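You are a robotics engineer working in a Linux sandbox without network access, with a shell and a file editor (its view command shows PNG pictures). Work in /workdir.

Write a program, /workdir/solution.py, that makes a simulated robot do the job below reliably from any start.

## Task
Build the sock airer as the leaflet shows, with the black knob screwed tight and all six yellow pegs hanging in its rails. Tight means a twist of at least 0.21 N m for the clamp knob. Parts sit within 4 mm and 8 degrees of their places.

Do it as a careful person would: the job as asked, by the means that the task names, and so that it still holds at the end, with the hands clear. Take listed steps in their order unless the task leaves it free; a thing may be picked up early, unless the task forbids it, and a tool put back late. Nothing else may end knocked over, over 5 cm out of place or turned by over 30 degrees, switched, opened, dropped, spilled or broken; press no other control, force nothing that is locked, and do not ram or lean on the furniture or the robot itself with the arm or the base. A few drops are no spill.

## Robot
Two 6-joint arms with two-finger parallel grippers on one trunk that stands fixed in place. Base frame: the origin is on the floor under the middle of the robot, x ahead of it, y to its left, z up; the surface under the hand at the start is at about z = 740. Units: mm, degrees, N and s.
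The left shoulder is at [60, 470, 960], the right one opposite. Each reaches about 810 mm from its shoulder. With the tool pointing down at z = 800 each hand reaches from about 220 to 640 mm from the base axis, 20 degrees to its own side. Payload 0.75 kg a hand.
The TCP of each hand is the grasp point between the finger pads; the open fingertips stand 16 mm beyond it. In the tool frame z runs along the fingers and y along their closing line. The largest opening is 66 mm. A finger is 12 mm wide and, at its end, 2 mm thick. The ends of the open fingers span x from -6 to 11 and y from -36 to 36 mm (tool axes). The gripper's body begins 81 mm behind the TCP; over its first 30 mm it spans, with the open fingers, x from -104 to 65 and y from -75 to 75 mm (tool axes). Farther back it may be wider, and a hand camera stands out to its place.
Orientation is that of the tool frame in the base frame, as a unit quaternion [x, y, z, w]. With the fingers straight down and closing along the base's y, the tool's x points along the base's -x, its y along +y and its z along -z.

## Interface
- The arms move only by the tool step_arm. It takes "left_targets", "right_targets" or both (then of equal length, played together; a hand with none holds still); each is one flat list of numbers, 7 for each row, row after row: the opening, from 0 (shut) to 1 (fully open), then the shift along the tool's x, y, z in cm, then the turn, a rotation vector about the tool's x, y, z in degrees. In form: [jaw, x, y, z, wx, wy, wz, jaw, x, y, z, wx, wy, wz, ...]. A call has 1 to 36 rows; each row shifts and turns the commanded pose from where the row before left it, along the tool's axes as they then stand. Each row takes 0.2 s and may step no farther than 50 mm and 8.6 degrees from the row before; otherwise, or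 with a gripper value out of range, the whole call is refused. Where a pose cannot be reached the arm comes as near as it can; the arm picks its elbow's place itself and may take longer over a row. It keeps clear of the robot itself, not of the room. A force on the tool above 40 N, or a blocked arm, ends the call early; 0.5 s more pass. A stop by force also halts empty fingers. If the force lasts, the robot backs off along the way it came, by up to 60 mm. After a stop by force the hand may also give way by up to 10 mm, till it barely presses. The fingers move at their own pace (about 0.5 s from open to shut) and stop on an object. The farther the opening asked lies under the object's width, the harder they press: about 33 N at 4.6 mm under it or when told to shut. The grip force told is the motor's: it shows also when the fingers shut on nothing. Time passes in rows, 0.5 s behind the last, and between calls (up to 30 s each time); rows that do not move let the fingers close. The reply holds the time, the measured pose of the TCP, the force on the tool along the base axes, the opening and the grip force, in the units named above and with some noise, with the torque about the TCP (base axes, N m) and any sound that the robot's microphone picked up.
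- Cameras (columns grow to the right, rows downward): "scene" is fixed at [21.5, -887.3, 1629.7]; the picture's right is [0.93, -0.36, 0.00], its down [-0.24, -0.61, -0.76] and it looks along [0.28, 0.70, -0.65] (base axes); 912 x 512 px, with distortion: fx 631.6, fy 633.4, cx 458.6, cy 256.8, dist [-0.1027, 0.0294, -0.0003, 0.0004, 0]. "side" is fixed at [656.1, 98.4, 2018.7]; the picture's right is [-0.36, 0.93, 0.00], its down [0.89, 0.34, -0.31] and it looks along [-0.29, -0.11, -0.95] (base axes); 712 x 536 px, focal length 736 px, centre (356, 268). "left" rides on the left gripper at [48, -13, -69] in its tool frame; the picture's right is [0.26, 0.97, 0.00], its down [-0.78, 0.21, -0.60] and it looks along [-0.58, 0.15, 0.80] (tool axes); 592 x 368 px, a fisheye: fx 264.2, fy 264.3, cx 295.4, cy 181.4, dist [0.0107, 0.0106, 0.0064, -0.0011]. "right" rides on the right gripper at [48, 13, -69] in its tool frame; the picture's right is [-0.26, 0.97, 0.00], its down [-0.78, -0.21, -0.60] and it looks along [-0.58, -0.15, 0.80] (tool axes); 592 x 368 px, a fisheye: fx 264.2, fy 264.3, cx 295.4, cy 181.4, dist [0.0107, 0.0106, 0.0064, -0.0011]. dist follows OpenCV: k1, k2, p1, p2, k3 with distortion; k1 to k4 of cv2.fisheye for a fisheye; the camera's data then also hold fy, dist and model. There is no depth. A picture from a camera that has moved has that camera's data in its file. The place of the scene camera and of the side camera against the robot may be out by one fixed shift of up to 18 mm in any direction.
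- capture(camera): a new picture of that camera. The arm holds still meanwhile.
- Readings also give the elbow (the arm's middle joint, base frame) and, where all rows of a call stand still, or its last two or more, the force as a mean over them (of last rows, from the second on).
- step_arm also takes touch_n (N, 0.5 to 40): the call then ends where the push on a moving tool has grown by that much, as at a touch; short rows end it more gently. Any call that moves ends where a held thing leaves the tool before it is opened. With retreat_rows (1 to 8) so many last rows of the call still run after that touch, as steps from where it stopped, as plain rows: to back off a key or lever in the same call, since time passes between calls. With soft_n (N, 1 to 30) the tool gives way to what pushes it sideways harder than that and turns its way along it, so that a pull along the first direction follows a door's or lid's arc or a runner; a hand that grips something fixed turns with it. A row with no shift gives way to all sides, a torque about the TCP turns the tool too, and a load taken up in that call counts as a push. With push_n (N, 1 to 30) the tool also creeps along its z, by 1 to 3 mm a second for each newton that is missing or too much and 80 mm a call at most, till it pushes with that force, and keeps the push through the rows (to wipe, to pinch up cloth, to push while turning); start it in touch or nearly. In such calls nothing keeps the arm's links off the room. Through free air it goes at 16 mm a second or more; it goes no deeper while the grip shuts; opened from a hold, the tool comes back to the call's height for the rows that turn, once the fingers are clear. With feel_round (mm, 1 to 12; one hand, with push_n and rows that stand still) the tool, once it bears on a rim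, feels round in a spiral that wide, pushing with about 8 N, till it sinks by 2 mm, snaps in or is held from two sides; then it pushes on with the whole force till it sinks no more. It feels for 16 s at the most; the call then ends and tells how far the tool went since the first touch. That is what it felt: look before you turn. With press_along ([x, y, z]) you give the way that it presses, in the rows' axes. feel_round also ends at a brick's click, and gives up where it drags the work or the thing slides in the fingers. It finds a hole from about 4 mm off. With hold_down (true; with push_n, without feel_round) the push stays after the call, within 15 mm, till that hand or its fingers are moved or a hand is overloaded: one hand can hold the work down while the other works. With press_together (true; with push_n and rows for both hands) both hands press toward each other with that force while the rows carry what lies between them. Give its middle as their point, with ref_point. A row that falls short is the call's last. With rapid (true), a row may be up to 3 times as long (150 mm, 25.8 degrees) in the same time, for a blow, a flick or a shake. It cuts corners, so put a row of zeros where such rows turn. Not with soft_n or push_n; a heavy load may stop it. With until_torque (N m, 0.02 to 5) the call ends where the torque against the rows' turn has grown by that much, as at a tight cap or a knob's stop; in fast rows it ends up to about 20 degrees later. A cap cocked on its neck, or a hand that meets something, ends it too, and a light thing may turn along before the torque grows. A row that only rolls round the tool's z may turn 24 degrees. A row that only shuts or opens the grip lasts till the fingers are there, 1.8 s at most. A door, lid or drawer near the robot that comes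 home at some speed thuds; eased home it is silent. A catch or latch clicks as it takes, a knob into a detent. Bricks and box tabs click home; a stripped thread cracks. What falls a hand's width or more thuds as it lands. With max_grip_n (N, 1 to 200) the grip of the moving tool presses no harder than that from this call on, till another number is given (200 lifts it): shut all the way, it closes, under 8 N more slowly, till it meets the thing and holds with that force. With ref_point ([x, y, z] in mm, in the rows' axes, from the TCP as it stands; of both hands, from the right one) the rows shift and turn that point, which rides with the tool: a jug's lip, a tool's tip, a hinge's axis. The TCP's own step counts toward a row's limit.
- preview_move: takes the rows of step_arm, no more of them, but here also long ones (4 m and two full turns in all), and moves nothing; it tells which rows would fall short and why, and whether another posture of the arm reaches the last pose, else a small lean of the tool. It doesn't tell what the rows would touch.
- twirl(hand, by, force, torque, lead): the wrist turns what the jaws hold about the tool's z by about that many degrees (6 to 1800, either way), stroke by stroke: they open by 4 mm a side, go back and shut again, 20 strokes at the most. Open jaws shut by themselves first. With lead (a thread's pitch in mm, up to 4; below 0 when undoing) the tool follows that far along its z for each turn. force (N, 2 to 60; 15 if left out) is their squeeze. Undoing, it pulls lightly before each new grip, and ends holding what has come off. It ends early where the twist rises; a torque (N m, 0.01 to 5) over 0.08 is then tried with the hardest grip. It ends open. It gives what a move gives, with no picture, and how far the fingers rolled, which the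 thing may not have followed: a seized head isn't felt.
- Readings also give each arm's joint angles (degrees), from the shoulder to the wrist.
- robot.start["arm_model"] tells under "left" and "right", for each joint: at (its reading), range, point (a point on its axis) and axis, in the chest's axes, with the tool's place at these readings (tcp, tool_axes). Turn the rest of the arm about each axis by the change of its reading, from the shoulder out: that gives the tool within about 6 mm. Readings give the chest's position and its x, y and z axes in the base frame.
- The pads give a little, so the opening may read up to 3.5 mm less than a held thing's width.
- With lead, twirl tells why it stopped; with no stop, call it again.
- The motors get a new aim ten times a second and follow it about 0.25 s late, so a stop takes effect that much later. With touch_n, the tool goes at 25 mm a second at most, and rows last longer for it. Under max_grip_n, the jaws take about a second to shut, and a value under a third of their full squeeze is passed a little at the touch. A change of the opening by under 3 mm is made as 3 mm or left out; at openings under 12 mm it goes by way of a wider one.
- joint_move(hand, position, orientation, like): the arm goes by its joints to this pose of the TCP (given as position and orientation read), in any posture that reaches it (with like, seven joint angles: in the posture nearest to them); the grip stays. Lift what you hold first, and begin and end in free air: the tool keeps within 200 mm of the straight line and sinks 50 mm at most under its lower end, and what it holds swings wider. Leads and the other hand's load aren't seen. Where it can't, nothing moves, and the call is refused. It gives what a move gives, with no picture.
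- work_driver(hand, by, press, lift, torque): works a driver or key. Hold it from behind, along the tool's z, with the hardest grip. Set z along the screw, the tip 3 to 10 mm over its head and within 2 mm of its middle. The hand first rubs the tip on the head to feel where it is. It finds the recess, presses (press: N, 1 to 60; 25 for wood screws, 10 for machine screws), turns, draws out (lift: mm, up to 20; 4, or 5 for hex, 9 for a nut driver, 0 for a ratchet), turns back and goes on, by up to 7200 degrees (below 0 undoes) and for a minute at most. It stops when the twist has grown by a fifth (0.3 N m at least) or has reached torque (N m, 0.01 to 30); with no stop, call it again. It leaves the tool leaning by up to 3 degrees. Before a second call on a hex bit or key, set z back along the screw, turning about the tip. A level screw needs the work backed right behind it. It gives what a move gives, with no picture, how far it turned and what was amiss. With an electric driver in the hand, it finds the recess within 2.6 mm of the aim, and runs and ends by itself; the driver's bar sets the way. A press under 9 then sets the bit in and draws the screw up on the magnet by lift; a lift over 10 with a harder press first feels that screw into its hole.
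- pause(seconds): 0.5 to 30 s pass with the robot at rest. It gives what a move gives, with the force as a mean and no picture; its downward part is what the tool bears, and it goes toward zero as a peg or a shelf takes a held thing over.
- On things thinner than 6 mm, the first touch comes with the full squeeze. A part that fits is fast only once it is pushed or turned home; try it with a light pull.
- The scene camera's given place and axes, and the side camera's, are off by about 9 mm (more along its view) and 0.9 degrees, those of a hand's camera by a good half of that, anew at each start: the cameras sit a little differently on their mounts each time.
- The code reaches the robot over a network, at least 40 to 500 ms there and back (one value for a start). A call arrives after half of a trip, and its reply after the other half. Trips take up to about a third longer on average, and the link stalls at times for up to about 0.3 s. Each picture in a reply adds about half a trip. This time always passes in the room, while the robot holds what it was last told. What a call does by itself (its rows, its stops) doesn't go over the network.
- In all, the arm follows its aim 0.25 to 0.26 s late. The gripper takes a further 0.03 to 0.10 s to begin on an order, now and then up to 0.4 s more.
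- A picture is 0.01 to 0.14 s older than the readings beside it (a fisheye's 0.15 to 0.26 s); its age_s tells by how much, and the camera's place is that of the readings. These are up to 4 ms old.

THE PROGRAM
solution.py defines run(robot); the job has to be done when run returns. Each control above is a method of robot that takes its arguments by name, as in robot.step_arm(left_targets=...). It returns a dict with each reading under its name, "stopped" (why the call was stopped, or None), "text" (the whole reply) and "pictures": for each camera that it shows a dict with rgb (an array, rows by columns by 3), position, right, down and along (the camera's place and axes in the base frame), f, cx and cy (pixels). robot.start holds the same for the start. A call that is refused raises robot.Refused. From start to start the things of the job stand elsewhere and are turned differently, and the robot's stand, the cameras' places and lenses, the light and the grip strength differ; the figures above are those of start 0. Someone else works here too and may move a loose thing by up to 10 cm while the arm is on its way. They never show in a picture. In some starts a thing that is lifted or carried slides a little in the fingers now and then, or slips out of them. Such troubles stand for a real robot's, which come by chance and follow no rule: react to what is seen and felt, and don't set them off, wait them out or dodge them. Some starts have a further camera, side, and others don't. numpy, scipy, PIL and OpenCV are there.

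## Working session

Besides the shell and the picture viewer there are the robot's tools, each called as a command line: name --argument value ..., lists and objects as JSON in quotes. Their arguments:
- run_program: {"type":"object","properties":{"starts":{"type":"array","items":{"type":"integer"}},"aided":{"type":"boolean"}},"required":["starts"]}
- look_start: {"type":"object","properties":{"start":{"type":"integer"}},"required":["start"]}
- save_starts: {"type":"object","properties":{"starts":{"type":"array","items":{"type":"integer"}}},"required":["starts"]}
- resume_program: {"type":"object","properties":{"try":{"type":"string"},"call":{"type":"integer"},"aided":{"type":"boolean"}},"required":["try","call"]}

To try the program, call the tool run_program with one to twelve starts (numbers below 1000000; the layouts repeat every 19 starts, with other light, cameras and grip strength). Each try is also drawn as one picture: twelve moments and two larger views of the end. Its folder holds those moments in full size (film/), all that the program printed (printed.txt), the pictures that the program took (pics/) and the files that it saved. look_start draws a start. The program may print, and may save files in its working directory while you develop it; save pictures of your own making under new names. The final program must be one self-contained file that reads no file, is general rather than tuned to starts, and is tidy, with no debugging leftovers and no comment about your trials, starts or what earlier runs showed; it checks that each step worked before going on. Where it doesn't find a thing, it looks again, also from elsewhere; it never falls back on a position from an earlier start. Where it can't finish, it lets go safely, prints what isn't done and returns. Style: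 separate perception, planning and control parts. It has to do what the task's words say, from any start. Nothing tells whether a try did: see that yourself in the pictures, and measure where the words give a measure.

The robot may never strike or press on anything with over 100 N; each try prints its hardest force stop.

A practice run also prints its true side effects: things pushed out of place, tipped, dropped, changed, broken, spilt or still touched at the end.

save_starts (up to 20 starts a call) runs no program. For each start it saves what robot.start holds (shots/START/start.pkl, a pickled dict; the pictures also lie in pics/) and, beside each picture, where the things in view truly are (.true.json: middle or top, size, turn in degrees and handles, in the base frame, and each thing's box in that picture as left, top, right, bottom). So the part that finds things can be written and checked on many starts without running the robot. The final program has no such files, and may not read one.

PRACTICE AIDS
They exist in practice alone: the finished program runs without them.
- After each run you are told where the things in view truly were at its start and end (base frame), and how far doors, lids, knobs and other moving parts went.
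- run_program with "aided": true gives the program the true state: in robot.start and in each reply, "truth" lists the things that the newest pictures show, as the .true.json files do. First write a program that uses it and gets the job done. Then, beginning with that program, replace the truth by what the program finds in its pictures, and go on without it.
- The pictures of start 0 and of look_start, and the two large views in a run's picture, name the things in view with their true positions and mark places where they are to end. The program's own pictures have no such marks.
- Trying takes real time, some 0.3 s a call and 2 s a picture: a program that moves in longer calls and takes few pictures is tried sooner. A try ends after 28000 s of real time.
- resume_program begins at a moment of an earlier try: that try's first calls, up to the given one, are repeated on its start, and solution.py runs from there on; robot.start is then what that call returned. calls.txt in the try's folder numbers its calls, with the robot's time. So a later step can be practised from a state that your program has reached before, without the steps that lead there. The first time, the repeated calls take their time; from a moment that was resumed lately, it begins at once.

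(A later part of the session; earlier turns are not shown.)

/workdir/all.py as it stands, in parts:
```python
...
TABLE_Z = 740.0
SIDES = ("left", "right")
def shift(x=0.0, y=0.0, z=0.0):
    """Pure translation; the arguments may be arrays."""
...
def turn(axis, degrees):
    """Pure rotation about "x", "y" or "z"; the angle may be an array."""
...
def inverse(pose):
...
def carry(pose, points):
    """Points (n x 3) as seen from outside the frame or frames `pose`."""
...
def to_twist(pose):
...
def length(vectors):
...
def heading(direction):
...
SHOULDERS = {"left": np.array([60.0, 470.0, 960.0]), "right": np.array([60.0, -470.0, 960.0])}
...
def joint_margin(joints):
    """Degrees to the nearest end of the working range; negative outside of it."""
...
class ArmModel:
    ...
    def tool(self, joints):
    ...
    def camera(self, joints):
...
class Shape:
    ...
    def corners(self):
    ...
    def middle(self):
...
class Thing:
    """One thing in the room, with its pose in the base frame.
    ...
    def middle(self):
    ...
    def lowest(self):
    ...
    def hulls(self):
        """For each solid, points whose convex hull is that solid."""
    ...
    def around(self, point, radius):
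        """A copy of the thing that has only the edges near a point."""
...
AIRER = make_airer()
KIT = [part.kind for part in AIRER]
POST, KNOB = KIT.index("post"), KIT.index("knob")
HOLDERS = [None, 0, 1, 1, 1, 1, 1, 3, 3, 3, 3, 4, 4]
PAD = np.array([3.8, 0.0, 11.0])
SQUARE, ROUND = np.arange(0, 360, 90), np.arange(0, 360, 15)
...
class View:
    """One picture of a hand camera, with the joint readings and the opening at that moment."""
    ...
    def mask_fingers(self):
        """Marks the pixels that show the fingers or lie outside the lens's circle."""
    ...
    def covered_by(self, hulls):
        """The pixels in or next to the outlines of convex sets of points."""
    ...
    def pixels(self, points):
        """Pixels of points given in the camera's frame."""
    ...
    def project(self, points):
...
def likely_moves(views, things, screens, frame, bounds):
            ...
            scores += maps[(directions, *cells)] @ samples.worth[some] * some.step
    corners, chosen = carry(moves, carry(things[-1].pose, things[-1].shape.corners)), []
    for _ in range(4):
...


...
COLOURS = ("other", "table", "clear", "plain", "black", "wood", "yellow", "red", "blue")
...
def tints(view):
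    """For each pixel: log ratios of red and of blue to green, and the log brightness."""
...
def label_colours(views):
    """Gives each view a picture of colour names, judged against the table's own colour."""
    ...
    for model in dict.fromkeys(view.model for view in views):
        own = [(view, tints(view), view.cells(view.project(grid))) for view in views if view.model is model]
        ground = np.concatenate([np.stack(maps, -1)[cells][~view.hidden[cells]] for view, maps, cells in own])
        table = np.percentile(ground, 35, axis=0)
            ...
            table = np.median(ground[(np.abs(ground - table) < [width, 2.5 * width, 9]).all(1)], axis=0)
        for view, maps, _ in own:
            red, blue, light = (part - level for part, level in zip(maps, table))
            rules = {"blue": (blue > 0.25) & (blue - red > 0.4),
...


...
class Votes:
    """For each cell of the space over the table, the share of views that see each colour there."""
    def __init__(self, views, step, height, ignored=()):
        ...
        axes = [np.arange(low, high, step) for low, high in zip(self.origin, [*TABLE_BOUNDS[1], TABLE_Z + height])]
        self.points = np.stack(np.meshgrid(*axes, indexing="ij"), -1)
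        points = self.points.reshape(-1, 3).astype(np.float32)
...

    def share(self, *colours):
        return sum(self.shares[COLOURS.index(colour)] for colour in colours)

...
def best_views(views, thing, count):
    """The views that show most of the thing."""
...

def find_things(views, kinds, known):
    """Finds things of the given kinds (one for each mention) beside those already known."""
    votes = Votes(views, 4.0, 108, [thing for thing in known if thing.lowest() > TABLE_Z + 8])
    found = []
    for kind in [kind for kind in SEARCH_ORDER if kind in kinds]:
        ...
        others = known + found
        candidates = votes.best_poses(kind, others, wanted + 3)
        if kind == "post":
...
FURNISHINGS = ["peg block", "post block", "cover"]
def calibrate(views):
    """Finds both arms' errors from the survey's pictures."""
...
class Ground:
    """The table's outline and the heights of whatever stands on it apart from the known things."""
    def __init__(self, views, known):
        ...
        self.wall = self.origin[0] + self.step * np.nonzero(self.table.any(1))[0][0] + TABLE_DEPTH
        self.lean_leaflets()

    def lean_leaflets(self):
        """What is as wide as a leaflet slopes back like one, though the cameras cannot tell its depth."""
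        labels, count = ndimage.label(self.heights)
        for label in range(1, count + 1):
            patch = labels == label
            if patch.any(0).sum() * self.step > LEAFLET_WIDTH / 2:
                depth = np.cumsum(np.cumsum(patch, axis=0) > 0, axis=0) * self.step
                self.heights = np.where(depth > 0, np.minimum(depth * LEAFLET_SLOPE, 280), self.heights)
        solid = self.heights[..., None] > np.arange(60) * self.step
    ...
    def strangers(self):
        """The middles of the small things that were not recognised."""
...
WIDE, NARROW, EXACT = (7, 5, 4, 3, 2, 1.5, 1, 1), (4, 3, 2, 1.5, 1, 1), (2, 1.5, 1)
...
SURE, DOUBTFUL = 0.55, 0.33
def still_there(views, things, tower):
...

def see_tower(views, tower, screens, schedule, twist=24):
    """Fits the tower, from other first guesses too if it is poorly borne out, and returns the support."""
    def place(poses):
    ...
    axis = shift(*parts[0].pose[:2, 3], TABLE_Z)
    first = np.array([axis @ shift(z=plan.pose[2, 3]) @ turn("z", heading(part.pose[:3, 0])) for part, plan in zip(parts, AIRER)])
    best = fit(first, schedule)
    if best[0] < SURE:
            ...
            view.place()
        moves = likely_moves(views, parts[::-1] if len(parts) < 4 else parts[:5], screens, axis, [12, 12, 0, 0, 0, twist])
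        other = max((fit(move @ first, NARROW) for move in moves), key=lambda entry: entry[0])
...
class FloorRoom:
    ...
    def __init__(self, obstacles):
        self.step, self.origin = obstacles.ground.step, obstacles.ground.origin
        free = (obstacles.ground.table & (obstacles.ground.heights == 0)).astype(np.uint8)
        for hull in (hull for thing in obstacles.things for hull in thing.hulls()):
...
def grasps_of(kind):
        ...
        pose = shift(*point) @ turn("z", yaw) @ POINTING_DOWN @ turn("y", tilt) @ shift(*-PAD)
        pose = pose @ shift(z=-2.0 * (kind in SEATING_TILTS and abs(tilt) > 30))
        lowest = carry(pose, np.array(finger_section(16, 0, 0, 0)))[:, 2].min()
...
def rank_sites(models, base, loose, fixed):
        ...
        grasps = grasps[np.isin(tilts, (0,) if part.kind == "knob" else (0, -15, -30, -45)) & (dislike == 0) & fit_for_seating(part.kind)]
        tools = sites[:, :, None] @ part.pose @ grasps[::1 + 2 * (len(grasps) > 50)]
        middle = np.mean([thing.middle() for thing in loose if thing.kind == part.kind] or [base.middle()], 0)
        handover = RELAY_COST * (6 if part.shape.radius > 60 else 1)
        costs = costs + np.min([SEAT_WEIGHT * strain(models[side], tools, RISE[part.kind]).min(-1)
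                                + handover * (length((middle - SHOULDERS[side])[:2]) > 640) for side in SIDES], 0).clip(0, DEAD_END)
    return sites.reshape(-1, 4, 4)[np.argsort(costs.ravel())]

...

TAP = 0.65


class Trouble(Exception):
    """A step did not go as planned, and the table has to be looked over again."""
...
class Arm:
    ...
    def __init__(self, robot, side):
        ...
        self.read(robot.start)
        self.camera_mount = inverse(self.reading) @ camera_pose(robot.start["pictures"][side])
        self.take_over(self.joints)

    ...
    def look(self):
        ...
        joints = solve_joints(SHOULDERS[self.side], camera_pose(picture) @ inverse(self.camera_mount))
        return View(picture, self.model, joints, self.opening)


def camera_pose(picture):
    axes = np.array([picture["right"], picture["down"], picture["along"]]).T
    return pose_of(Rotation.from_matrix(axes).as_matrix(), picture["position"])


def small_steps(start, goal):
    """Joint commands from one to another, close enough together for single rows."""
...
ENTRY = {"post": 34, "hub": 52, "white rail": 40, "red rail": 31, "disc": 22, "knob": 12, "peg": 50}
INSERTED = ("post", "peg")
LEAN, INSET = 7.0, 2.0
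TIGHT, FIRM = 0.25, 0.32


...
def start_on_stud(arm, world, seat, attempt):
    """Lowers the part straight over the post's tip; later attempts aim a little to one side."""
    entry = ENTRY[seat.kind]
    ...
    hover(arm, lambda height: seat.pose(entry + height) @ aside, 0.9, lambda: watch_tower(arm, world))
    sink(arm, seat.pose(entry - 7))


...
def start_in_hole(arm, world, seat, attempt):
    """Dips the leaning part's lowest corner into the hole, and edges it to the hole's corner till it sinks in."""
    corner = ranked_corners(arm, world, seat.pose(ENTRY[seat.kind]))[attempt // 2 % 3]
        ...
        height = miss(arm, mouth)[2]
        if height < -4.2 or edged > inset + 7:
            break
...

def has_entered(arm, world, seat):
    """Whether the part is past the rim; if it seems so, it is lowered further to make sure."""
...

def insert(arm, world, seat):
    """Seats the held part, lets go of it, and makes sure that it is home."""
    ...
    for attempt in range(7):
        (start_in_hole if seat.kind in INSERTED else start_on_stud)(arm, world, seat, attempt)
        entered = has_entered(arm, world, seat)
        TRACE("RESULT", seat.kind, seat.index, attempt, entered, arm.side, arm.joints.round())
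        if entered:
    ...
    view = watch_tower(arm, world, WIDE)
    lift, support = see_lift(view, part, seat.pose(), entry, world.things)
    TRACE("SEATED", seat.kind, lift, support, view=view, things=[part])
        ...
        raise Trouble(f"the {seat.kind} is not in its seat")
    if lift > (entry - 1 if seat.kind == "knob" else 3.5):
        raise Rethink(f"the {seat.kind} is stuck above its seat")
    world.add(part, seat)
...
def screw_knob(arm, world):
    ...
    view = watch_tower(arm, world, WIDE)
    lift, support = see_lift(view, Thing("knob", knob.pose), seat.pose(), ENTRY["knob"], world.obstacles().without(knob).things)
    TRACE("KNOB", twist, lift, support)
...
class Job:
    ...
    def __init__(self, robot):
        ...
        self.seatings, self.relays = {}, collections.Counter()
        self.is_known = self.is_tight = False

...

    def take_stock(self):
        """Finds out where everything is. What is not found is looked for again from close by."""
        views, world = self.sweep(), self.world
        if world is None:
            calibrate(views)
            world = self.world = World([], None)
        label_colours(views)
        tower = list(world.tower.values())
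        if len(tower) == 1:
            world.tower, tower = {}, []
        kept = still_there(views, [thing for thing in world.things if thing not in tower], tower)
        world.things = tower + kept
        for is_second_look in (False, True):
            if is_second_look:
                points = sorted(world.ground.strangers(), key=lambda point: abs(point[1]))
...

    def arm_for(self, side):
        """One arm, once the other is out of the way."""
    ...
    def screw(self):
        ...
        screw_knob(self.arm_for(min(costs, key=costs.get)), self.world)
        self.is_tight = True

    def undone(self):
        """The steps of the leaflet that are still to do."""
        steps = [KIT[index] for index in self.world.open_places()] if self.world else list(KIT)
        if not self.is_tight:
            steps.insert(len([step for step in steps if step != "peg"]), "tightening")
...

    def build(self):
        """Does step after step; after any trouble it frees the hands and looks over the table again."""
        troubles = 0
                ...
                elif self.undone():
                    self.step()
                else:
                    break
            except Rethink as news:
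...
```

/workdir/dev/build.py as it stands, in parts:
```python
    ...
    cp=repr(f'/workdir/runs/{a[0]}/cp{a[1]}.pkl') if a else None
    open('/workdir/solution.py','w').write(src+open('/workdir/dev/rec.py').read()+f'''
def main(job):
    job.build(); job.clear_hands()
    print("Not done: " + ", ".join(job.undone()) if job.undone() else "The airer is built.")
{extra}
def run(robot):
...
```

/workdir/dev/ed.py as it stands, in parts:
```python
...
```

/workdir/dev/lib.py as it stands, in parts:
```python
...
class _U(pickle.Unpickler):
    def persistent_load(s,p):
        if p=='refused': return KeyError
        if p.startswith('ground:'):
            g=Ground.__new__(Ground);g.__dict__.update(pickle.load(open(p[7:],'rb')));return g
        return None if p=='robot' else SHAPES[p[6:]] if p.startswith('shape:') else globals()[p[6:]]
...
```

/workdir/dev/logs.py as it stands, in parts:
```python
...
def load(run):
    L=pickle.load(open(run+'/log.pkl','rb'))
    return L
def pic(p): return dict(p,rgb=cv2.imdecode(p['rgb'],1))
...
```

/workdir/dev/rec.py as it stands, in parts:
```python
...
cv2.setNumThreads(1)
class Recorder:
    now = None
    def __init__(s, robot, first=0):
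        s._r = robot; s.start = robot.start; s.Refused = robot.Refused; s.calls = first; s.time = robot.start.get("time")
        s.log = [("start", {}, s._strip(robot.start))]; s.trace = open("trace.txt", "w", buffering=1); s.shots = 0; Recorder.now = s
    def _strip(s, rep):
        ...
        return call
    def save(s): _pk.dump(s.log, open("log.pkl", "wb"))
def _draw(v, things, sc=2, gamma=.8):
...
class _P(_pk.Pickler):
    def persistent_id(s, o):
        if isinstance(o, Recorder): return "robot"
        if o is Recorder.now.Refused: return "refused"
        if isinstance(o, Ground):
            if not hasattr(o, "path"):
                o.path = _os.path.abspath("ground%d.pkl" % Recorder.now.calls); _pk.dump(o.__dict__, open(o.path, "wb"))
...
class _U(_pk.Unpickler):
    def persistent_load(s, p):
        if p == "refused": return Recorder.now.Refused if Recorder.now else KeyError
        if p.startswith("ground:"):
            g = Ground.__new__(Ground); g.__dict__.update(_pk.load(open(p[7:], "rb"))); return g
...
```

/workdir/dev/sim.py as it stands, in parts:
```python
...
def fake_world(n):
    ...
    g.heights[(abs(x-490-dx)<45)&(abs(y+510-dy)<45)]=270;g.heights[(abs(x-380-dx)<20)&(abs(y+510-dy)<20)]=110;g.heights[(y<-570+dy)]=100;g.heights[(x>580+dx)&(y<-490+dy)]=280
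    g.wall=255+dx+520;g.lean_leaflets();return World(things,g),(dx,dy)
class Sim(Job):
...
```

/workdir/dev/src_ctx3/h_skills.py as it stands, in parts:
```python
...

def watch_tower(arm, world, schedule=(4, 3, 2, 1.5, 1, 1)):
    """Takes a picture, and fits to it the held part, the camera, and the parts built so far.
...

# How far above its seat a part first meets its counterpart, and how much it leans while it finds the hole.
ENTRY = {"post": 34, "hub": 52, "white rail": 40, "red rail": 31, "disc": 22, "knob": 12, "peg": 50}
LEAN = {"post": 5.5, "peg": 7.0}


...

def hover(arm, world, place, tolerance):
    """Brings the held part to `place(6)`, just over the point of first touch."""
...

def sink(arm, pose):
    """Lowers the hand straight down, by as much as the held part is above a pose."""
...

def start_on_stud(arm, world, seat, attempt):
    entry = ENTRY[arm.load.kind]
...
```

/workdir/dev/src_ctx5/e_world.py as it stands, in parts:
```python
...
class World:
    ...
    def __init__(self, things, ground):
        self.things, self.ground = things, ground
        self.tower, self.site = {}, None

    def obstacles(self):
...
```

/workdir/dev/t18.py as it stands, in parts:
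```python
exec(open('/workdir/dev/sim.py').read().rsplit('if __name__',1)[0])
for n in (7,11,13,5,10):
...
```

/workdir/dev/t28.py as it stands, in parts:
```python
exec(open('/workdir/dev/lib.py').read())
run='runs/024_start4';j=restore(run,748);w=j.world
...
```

View /workdir/view/a.png

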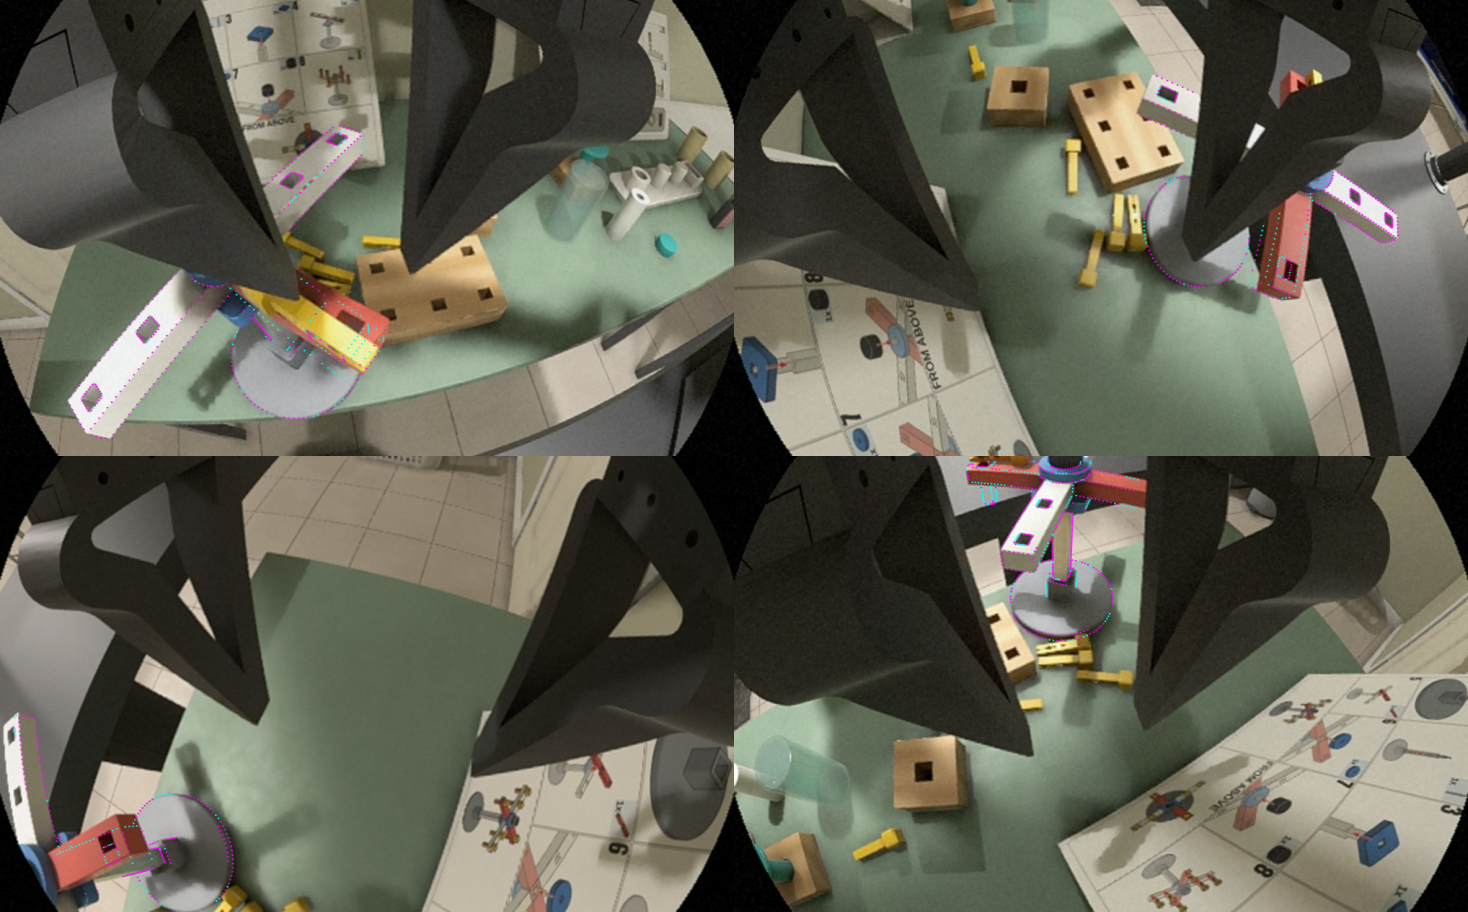

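```bash
cd /workdir; cat > /tmp/e.py <<'EOF'
exec(open('/workdir/dev/ed.py').read())
sub('d_watching','schedule, twist=24):','schedule, reach=(12, 24)):')
sub('d_watching','''    """Fits the tower, from other first guesses too if it is poorly borne out, and returns the support."""''','''    """Fits the tower and returns the support. If that is poor, it searches so many mm and degrees around."""''')
sub('d_watching','''    first = np.array([axis @ shift(z=plan.pose[2, 3]) @ turn("z", heading(part.pose[:3, 0])) for part, plan in zip(parts, AIRER)])
''','''    plans = np.array([part.pose for part in AIRER[:len(parts)]])
    yaws = np.array([heading((part.pose @ inverse(plan))[:3, 0]) for part, plan in zip(parts, plans)])
    shared = yaws[min(len(parts) - 1, KIT.index("white rail"))]
    play = [6] + [1.5] * (len(parts) - 1)
    first = axis @ turn("z", shared + np.clip((yaws - shared + 180) % 360 - 180, np.negative(play), play)) @ plans
''')
sub('d_watching','''parts[::-1] if len(parts) < 4 else parts[:5], screens, axis, [12, 12, 0, 0, 0, twist])''','''parts[:5], screens, axis, [reach[0], reach[0], 0, 0, 0, reach[1]])''')
sub('c_vision','''carry(things[-1].pose, things[-1].shape.corners)), []''','''np.concatenate([carry(thing.pose, thing.shape.corners[::5]) for thing in things])), []''')
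# World
sub('e_world','''        self.tower, self.site = {}, None
''','''        self.tower, self.site, self.is_tight = {}, None, False
''')
open('/workdir/src/e_world.py','a').write('''

def is_home(kind, lift):
    """Whether a part that far above its seat is as deep in as it goes without turning."""
    return lift < (ENTRY[kind] - 1 if kind == "knob" else 3.5)


def find_tower(views, world):
    """Fits the tower anew; if it is not near its old place, its base is looked for everywhere."""
    def fit(reach):
        best = sorted(views, key=lambda view: -tower_in_sight([view], world.tower, []).sum())[:6]
        return see_tower(best, world.tower, world.loose(), WIDE, reach)

    if fit((12, 24)) < 0.5:
        for base in find_things(views, ["base"], []):
            moved = shift(*(base.pose - world.tower[0].pose)[:2, 3])
            for part in world.tower.values():
                part.pose = moved @ part.pose
            fit((3, 90))
    for view in views:
        view.place()


def see_in_seat(views, world, index):
    """The part that the pictures show in or just above a seat, and its lift; (None, inf) if there is none."""
    known = world.tower.get(index)
    seated = known.pose if known else world.seats(index)[0].pose()
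    part, screens = Thing(KIT[index], seated), [other for other in world.tower.values() if other is not known]
    views = best_views(views, part, 4)
    for highest in (0, ENTRY[part.kind]):
        lift, support = see_lift(views, part, seated, highest, screens)
        TRACE("in seat", index, lift, support, colour_share(views, part, screens))
        if support + colour_share(views, part, screens) / 2 > 0.68:
            return part, lift
    return None, np.inf


def check_seats(views, world):
    """Counts as built what the pictures show at home in its seat. A part that is stuck above its seat counts as loose."""
    def check(index):
        part, lift = see_in_seat(views, world, index)
        if part and is_home(part.kind, lift):
            world.tower.setdefault(index, Thing(part.kind, part.pose @ shift(z=-lift)))
        else:
            world.tower.pop(index, None)
            loose.extend([part] if part and all(length(part.middle() - other.middle()) > 20 for other in loose) else [])
        if index == KNOB and lift > 3.5:
            world.is_tight = False
        return index in world.tower

    loose = [thing for thing in world.things if thing not in world.tower.values() and thing.lowest() < TABLE_Z + 60]
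    any(check(index) for index in range(min(len(stack_of(world.tower)), KNOB), 0, -1))
    for index in range(KNOB + 1, len(KIT)):
        if HOLDERS[index] in world.tower:
            check(index)
        else:
            world.tower.pop(index, None)
    world.things = [*world.tower.values(), *loose]


def survey(views, world):
    """Brings what is known of the table up to date with pictures of all of it."""
    label_colours(views)
    if world.tower:
        find_tower(views, world)
        check_seats(views, world)
    if len(world.tower) == 1:
        world.tower = {}
    tower = list(world.tower.values())
    world.things = tower + still_there(views, [thing for thing in world.things if thing not in tower], tower)
    world.things += find_things(views, world.missing(KIT + FURNISHINGS), world.things)
    settle_all(views, [thing for thing in world.things if thing not in tower], tower)
    world.ground = Ground(views, world.things)
    TRACE("stock", sorted(world.tower), world.missing(KIT + FURNISHINGS), [(t.kind, t.middle().round().tolist(), round(heading(t.pose[:3, 0])), round(float(t.pose[2, 2]), 1)) for t in world.loose()])
''')
sub('i_seating','''# How far above its seat a part first meets its counterpart, and how much it leans while it finds the hole.
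ENTRY = {"post": 34, "hub": 52, "white rail": 40, "red rail": 31, "disc": 22, "knob": 12, "peg": 50}
INSERTED = ("post", "peg")
LEAN''','''# How much a part leans while it finds its hole, and how far inside the hole its lowest corner is aimed.
LEAN''')
sub('b_models','''PAD = np.array(''','''INSERTED = ("post", "peg")
# How far above its seat a part first meets its counterpart.
ENTRY = {"post": 34, "hub": 52, "white rail": 40, "red rail": 31, "disc": 22, "knob": 12, "peg": 50}
PAD = np.array(''')
sub('f_grasps','kind in SEATING_TILTS and','kind in INSERTED and')
cut('j_job','    def take_stock(self):','    def arm_for(','''    def take_stock(self):
        """Finds out where everything is. What is not found is looked for again from close by."""
        views = self.sweep()
        if self.world is None:
            calibrate(views)
            self.world = World([], None)
        world = self.world
        survey(views, world)
        if world.missing(KIT):
            points = sorted(world.ground.strangers(), key=lambda point: abs(point[1]))[:len(world.missing(KIT)) + 1]
            survey(views + self.close_ups(points + [part.middle() for part in stack_of(world.tower)[-1:]]), world)
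        self.seatings.clear()

''')
sub('j_job','self.is_known = self.is_tight = False','self.is_known = False')
sub('j_job','        self.is_tight = True\n','        self.world.is_tight = True\n')
sub('j_job','''        steps = [KIT[index] for index in self.world.open_places()] if self.world else list(KIT)
        if not self.is_tight:''','''        world = self.world or World([], None)
        steps = [KIT[index] for index in world.open_places()]
        if not world.is_tight:''')
sub('j_job','''                    self.step()
''','''                    self.step()
                    self.is_known = bool(self.undone())
''')
sub('j_job','''"""Does step after step; after any trouble it frees the hands and looks over the table again."""''','''"""Does step after step. After any trouble, and at the end, it frees the hands and looks over the table again."""''')
# control
sub('g_control','''TAP = 0.65


class Trouble''','''TAP = 0.65  # Degrees by which the shoulder leads when it presses lightly.


class Trouble''')
sub('g_control','''        self.camera_mount = inverse(self.reading) @ camera_pose(robot.start["pictures"][side])
''','''        self.first_picture = robot.start["pictures"][side]
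        self.camera_mount = inverse(self.reading) @ camera_pose(self.first_picture)
''')
sub('g_control','''        return View(picture, self.model, joints, self.opening)
''','''        return View(picture, self.model, joints, self.opening)

    def imagine(self, joints):
        """A view that tells what would be in sight at other joint angles."""
        view = View(self.first_picture, self.model, joints, self.opening)
        if self.load:
            view.hidden |= view.covered_by(Thing(self.load.kind, view.tool @ self.load.pose).hulls())
        return view
''')
cut('i_seating','def watch_tower(','def hover(','''def glance(arm, world, schedule):
    """Takes a picture, and corrects by it the held part, the tower, and where the hand is.

    Returns the view, how much of the tower should be in sight, and whether it was found.
    """
    view = arm.look()
    watch_load(arm, view)
    in_sight = tower_in_sight([view], world.tower, world.things).sum()
    support = see_tower([view], world.tower, world.things, schedule) if in_sight > 15 else 0.0
    if support > DOUBTFUL:
        arm.drift = view.tool @ inverse(arm.model.tool(view.joints))
    TRACE("watch", in_sight, support, to_twist(inverse(arm.model.tool(view.joints)) @ view.tool)[:3], np.array([heading(t.pose[:3, 0]) for t in stack_of(world.tower)][:5]), view=view, things=list(world.tower.values()) + ([Thing(arm.load.kind, view.tool @ arm.load.pose)] if arm.load else []))
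    return view, in_sight, support > DOUBTFUL


def watch_tower(arm, world, schedule=NARROW):
    """A glance at the tower, which may tell nothing if the fingers and their load hide most of it."""
    view, in_sight, is_found = glance(arm, world, schedule)
    if in_sight > 120 and not is_found:
        raise Trouble("the airer is not where it was")
    return view


def watch_hole(arm, world, seat):
    """Corrects where the hand is by the edges round a hole alone."""
    view, mouth = arm.look(), seat.pose(ENTRY[seat.kind])[:3, 3]
    view.camera, view.tool = arm.drift @ view.camera, arm.drift @ view.tool
    height = carry(view.tool, arm.load.pose[None, :3, 3])[0, 2]
    watch_load(arm, view)
    holder, support = see_detail(view, seat.anchor, mouth, 34, world.things)
    if support > DOUBTFUL:
        sight = (view.camera[:3, 3] - mouth) / (view.camera[2, 3] - mouth[2])
        arm.drift = seat.anchor.pose @ inverse(holder) @ arm.drift
        arm.drift = shift(*sight * (height - (arm.tool() @ arm.load.pose)[2, 3])) @ arm.drift
    TRACE("hole", support, miss(arm, seat.pose(ENTRY[seat.kind])), view=view, things=[Thing(seat.anchor.kind, holder), Thing(arm.load.kind, view.tool @ arm.load.pose)])


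def look_past_load(arm, world, seat):
    """Brings the held part near its seat, where it hides little of the tower, and looks; if need be from elsewhere too."""
    offsets = np.array(list(itertools.product((0, 22, -22, 45, -45), (0, 22, -22, 45, -45), (0, 20))))
    joints = arm.model.joints(shift(*offsets.T) @ hold_at(arm, seat.pose(ENTRY[seat.kind] + 18)))
    room = Body(arm.model, arm.opening, arm.load).clearance(world.obstacles(), np.nan_to_num(joints))
    merits = np.full(len(joints), -np.inf)
    for k in np.nonzero((joint_margin(joints) > 1) & (room > 3))[0]:
        in_sight = tower_in_sight([arm.imagine(joints[k])], world.tower, world.things)
        merits[k] = np.log(np.sqrt(np.minimum(in_sight, 100)).sum() + 1) - length(offsets[k]) / 110
    for _ in range(3):
        k = merits.argmax()
        travel_to(arm, world, joints[k])
        TRACE("look past", offsets[k], merits[k])
        if glance(arm, world, WIDE)[2]:
            return
        merits[length(offsets - offsets[k]) < 35] -= 1
    raise Trouble("the airer is not where it was")


''')
sub('i_seating','''    """Lowers the part straight over the post's tip; later attempts aim a little to one side."""''','''    """Lowers the part straight over the post's tip, and tells whether it went on. Later attempts aim a little to one side."""''')
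cut('i_seating','def sink(','def start_on_stud(','')
sub('i_seating','''    sink(arm, seat.pose(entry - 7))
''','''    for depth, least in ((7, 2), (13, 8))[:1 if seat.kind == "knob" else 2]:
        arm.glide(shift(z=-miss(arm, seat.pose(entry - depth))[2]) @ arm.tool(), pace=4, learn=False)
        watch_tower(arm, world, WIDE)
        TRACE("sunk", miss(arm, seat.pose(entry)), arm.force)
        if miss(arm, seat.pose(entry))[2] > -least:
            return False
    return True
''')
sub('i_seating','''edges it to the hole's corner till it sinks in."""''','''edges it to the hole's corner. Tells whether it sank in."""''')
sub('i_seating','''        if height < -4.2 or edged > inset + 7:''','''        if height < -4.2 or edged > inset + 7 or miss(arm, mouth)[:3] @ corner > 10:''')
cut('i_seating','def has_entered(','def insert(','')
sub('i_seating','''        (start_in_hole if seat.kind in INSERTED else start_on_stud)(arm, world, seat, attempt)
        entered = has_entered(arm, world, seat)
''','''        entered = (start_in_hole if seat.kind in INSERTED else start_on_stud)(arm, world, seat, attempt)
''')
sub('i_seating','see_lift(view, part,','see_lift([view], part,')
sub('i_seating','see_lift(view, Thing','see_lift([view], Thing')
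sub('i_seating','''    if lift > (entry - 1 if seat.kind == "knob" else 3.5):
        raise Rethink(''','''    if not is_home(seat.kind, lift):
        raise Trouble(''')
sub('j_job','''    job.build()
    job.clear_hands()
''','''    job.build()
    job.leave()
''')
sub('j_job','''    def build(self):''','''    def leave(self):
        """Gets both hands clear; a hand that cannot put its load down properly just opens."""
        for arm in self.arms.values() if self.world else ():
            for action in (empty_hand, drop_load, park):
                try:
                    action(arm, self.world)
                except (Trouble, self.refusal) as trouble:
                    print("Trouble:", trouble)

    def build(self):''')
open('/workdir/src/h_skills.py','a').write('''

def drop_load(arm, world):
    if arm.load:
        let_go(arm, world)
''')
sub('/workdir/dev/build.py','job.build(); job.clear_hands()','job.build(); job.leave()')
sub('/workdir/dev/rec.py','''s.log = [("start", {}, s._strip(robot.start))];''','''s.log = _Stream(); s.log.append(("start", {}, s._strip(robot.start)));''')
sub('/workdir/dev/rec.py','''def save(s): _pk.dump(s.log, open("log.pkl", "wb"))''','''def save(s): s.log.f.close()''')
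sub('/workdir/dev/rec.py','class Recorder:','''class _Stream:
    def __init__(s): s.f = open("log.pkl", "wb")
    def append(s, x): _pk.dump(x, s.f); s.f.flush()
class Recorder:''')
sub('/workdir/dev/rec.py','''        if o is Recorder.now.Refused: return "refused"
''','''        if o is Recorder.now.Refused: return "refused"
        if isinstance(o, np.ndarray) and o.shape == (368, 592, 3): return "rgb"
''')
sub('/workdir/dev/rec.py','''        if p.startswith("ground:"):''','''        if p == "rgb": return np.zeros((368, 592, 3), np.uint8)
        if p.startswith("ground:"):''')
sub('/workdir/dev/lib.py','''        if p=='refused': return KeyError
''','''        if p=='refused': return KeyError
        if p=='rgb': return np.zeros((368,592,3),np.uint8)
''')
sub('/workdir/dev/logs.py','''    L=pickle.load(open(run+'/log.pkl','rb'))
    return L''','''    f=open(run+'/log.pkl','rb');L=[]
    while True:
        try: x=pickle.load(f)
        except Exception: return L
        if isinstance(x,list): return x
        L.append(x)''')
EOF
python /tmp/e.py; cat > dev/t29.py <<'EOF'
exec(open('/workdir/dev/lib.py').read())
from multiprocessing import Pool
def one(run):
    models,views,truth=survey_views(run);m,things,g=pickle.load(open(run+'/world.pkl','rb'))
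    for h in SIDES: models[h].errors=m[h].errors
    for v in views: v.place();v.mask_fingers()
    label_colours(views);votes=Votes(views,6.,30,ignored=things);b=votes.share('table','clear')[:,:,0];o=votes.share(*COLOURS)[:,:,0]-b
    im=np.stack([o*0,b*255,o*255],-1).astype(np.uint8);im=cv2.resize(im,None,fx=3,fy=3,interpolation=cv2.INTER_NEAREST)[::-1,::-1]
    return np.hstack([im,topview(g,things)])
with Pool(2) as p: mont(p.map(one,[f'runs/007_start{s}' for s in (8,3,11,1007)]),'view/a.png',1,1)
EOF
export OMP_NUM_THREADS=1; python dev/t29.py
```

```text
(no output)
```

View /workdir/view/a.png

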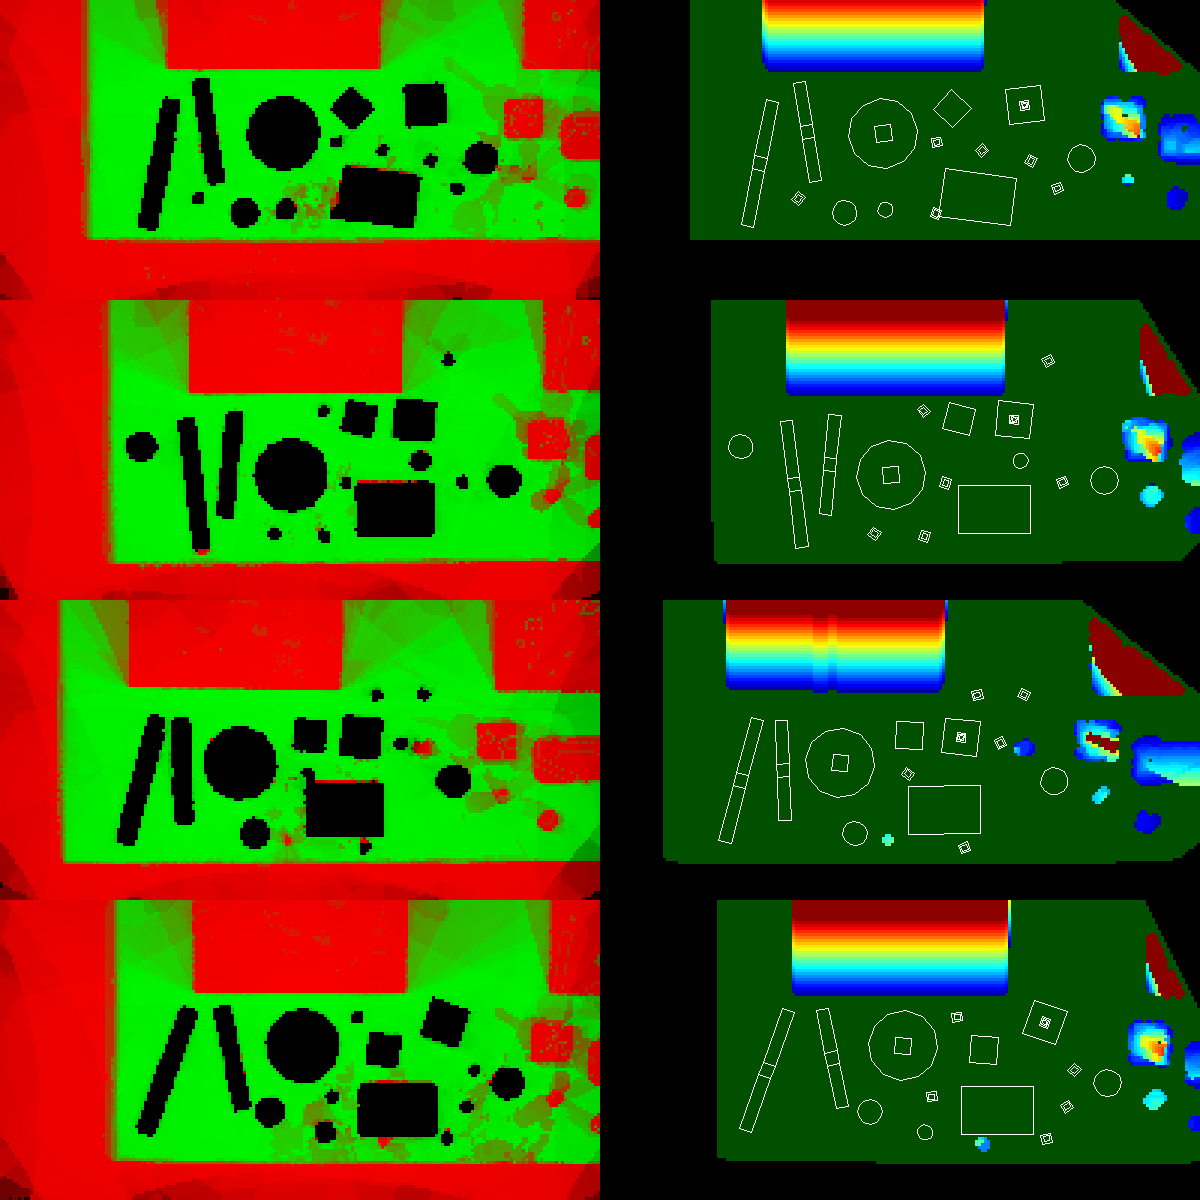

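```bash
cd /workdir; cat > /tmp/e.py <<'EOF'
exec(open('/workdir/dev/ed.py').read())
sub('e_planning','''        free = (obstacles.ground.table & (obstacles.ground.heights == 0)).astype(np.uint8)''','''        free = (obstacles.ground.table & ~ndimage.binary_dilation(obstacles.ground.heights, iterations=4)).astype(np.uint8)''')
cut('d_finding','''        self.points = np.stack(np.meshgrid(*axes, indexing="ij"), -1)''','''    def share(self''','''        self.points = np.stack(np.meshgrid(*map(np.float32, axes), indexing="ij"), -1)
        points = self.points.reshape(-1, 3)
        votes = np.zeros((len(COLOURS), len(points)), np.float32)
        for view in views:
            hidden = view.hidden | view.covered_by(hull for thing in ignored for hull in thing.hulls())
            for some in np.array_split(np.arange(len(points)), 40):
                local = carry(inverse(view.camera).astype(np.float32), points[some])
                cells = view.cells(view.pixels(local))
                votes[view.labels[cells], some] += ~hidden[cells] * (350 / np.maximum(length(local), 300)) ** 3
        votes /= votes.sum(0) + 0.2
        self.shares = votes.reshape(len(COLOURS), *self.points.shape[:3])

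''')
sub('d_finding','''            patch = labels == label
            if patch''','''            patch = labels == label
            if patch.sum() * self.step ** 2 < 900:
                self.heights[ndimage.binary_dilation(patch)] = self.heights[patch].max()
            if patch''')
sub('d_finding','''    def lean_leaflets(self):
        """What is as wide as a leaflet slopes back like one, though the cameras cannot tell its depth."""''','''    def lean_leaflets(self):
        """Thin things are thicker than they seem, and what is as wide as a leaflet slopes back like one."""''')
sub('d_finding','self.lean_leaflets()','self.fill_in()');sub('d_finding','def lean_leaflets(','def fill_in(');sub('/workdir/dev/sim.py','lean_leaflets','fill_in')
sub('d_finding','''        own = [(view, tints(view), view.cells(view.project(grid))) for view in views if view.model is model]
        ground = np.concatenate([np.stack(maps, -1)[cells][~view.hidden[cells]] for view, maps, cells in own])''','''        own = [(view, view.cells(view.project(grid))) for view in views if view.model is model]
        ground = np.concatenate([np.stack(tints(view), -1)[cells][~view.hidden[cells]] for view, cells in own])''')
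sub('d_finding','''        for view, maps, _ in own:
            red, blue, light = (part - level for part, level in zip(maps, table))''','''        for view, _ in own:
            red, blue, light = (part - level for part, level in zip(tints(view), table))''')
EOF
python /tmp/e.py; cat > dev/t30.py <<'EOF'
exec(open('/workdir/dev/lib.py').read())
import resource
def M(s): print(s,resource.getrusage(0).ru_maxrss>>10,round(time.process_time(),1),end=' | ')
M('start');models,views,truth=survey_views(sys.argv[1]);M('views')
def TRACE(*a,**k):
    if a[0]=='candidates' and a[1] in('peg','knob'): print(a)
calibrate(views);M('cal');w=World([],None);survey(views,w);M('survey');print(w.missing(KIT),[p[:2].round() for p in w.ground.strangers()])
j=Job.__new__(Job);j.models=models;j.world=w;j.seatings={};w.site=j.choose_site();M('site')
for k in('knob','peg','white rail'):
    if w.loose(k): j.relay_for(w.loose(k)[0],KIT.index(k));M(k)
EOF
export OMP_NUM_THREADS=1; python dev/t30.py runs/007_start11
```

```text
start 92 0.3 | views 149 0.4 | cal 260 7.1 | ('candidates', 'peg', [([588.0, -250.0], 1.33, 0.7), ([587.0, -157.0], 1.32, 0.61), ([430.0, -19.0], 1.18, 0.65), ([588.0, -158.0], 1.16, 0.23), ([491.0, -203.0], 1.15, 0.67), ([588.0, -255.0], 1.14, 0.33), ([282.0, -132.0], 1.04, 0.61), ([295.0, 22.0], 0.91, 0.62)])
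('candidates', 'knob', [([616.0, 327.0], 0.97, 0.26), ([430.0, -487.0], 0.97, 0.23), ([606.0, -406.0], 0.92, 0.31), ([608.0, -69.0], 0.92, 0.26)])
survey 279 22.1 | ['knob'] [array([ 333., -498.]), array([ 387., -405.]), array([ 496., -398.]), array([ 481., -252.])]
site 464 26.6 | peg 464 27.3 | white rail 464 28.2 | 
```

```bash
cd /workdir; cat > /tmp/e.py <<'EOF'
exec(open('/workdir/dev/ed.py').read())
sub('d_finding','''def find_things(views, kinds, known):
    """Finds things of the given kinds (one for each mention) beside those already known."""
    votes = Votes(views, 4.0, 108, [thing for thing in known if thing.lowest() > TABLE_Z + 8])
''','''def find_things(views, kinds, known, ignored=()):
    """Finds things of the given kinds (one for each mention) beside those already known."""
    if not kinds:
        return []
    votes = Votes(views, 4.0, 108, ignored)
''')
sub('e_world','''    world.things += find_things(views, world.missing(KIT + FURNISHINGS), world.things)
''','''    world.things += find_things(views, world.missing(KIT + FURNISHINGS), world.things, tower[1:])
    world.things += find_things(views, world.missing(KIT), world.things, world.things)
''')
sub('f_grasps','''        tools = sites[:, :, None] @ part.pose @ grasps[::1 + 2 * (len(grasps) > 50)]
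''','''        tools = part.pose @ grasps[::1 + 2 * (len(grasps) > 50)]
''')
cut('f_grasps','''        costs = costs + np.min([SEAT_WEIGHT''','''    return sites.reshape''','''        strains = {side: np.stack([strain(models[side], sites[:, k, None] @ tools, RISE[part.kind]).min(1) for k in range(12)], 1)
                   for side in SIDES}
        costs = costs + np.min([SEAT_WEIGHT * strains[side] + handover * (length((middle - SHOULDERS[side])[:2]) > 640)
                                for side in SIDES], 0).clip(0, DEAD_END)
''')
EOF
python /tmp/e.py; export OMP_NUM_THREADS=1; python dev/t30.py runs/007_start11 & python dev/t30.py runs/007_start1007 | cut -c1-400; wait; python dev/build.py dev
```

```text
start 91 0.3 | views 148 0.5 | cal 259 8.0 | ('candidates', 'peg', [([588.0, -250.0], 1.33, 0.7), ([587.0, -157.0], 1.32, 0.61), ([430.0, -19.0], 1.18, 0.65), ([588.0, -158.0], 1.16, 0.23), ([491.0, -203.0], 1.15, 0.67), ([588.0, -255.0], 1.14, 0.33), ([282.0, -132.0], 1.04, 0.61), ([295.0, 22.0], 0.91, 0.62)])
('candidates', 'knob', [([616.0, 327.0], 0.97, 0.26), ([430.0, -487.0], 0.97, 0.23), ([606.0, -406.0], 0.92, 0.31), ([608.0, -69.0], 0.92, 0.26)])
('candidates', 'knob', [([480.0, -258.0], 1.2, 0.44), ([480.0, -258.0], 1.1, 0.66), ([430.0, -487.0], 1.0, 0.22), ([616.0, 327.0], 0.97, 0.26)])
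survey 279 25.3 | [] [array([ 333., -498.]), array([ 393., -411.]), array([ 496., -398.])]
site 279 28.6 | knob 279 30.6 | peg 279 31.3 | white rail 279 32.1 | start 91 0.3 | views 148 0.5 | cal 261 8.2 | ('candidates', 'peg', [([543.0, -118.0], 1.32, 0.73), ([437.0, -352.0], 1.07, 0.63), ([299.0, -296.0], 1.04, 0.61), ([364.0, -337.0], 0.98, 0.63), ([544.0, -117.0], 0.95, 0.2), ([384.0, -66.0], 0.91, 0.57), ([364.0, -336.0], 0.83, 0.19), ([300.0, -296.0], 0.75, 0.22), ([386.0, -68.0], 0.69, 0.17)])
('candidates', 'knob', [([313.0, -53.0], 1.16, 0.44), ([312.0, -53.0], 1.01, 0.69), ([607.0, 197.0], 0.98, 0.23), ([603.0, -200.0], 0.97, 0.25)])
('candidates', 'peg', [([289.0, -169.0], 0.75, 0.58), ([293.0, -170.0], 0.63, 0.2)])
survey 279 25.8 | [] [array([ 330., -590.]), array([ 376., -513.]), array([ 448., -589.]), array([ 490., -503.]), array([ 634., -524.])]
site 279 28.8 | knob 279 30.6 | peg 279 31.3 | white rail 279 32.6 | 
```

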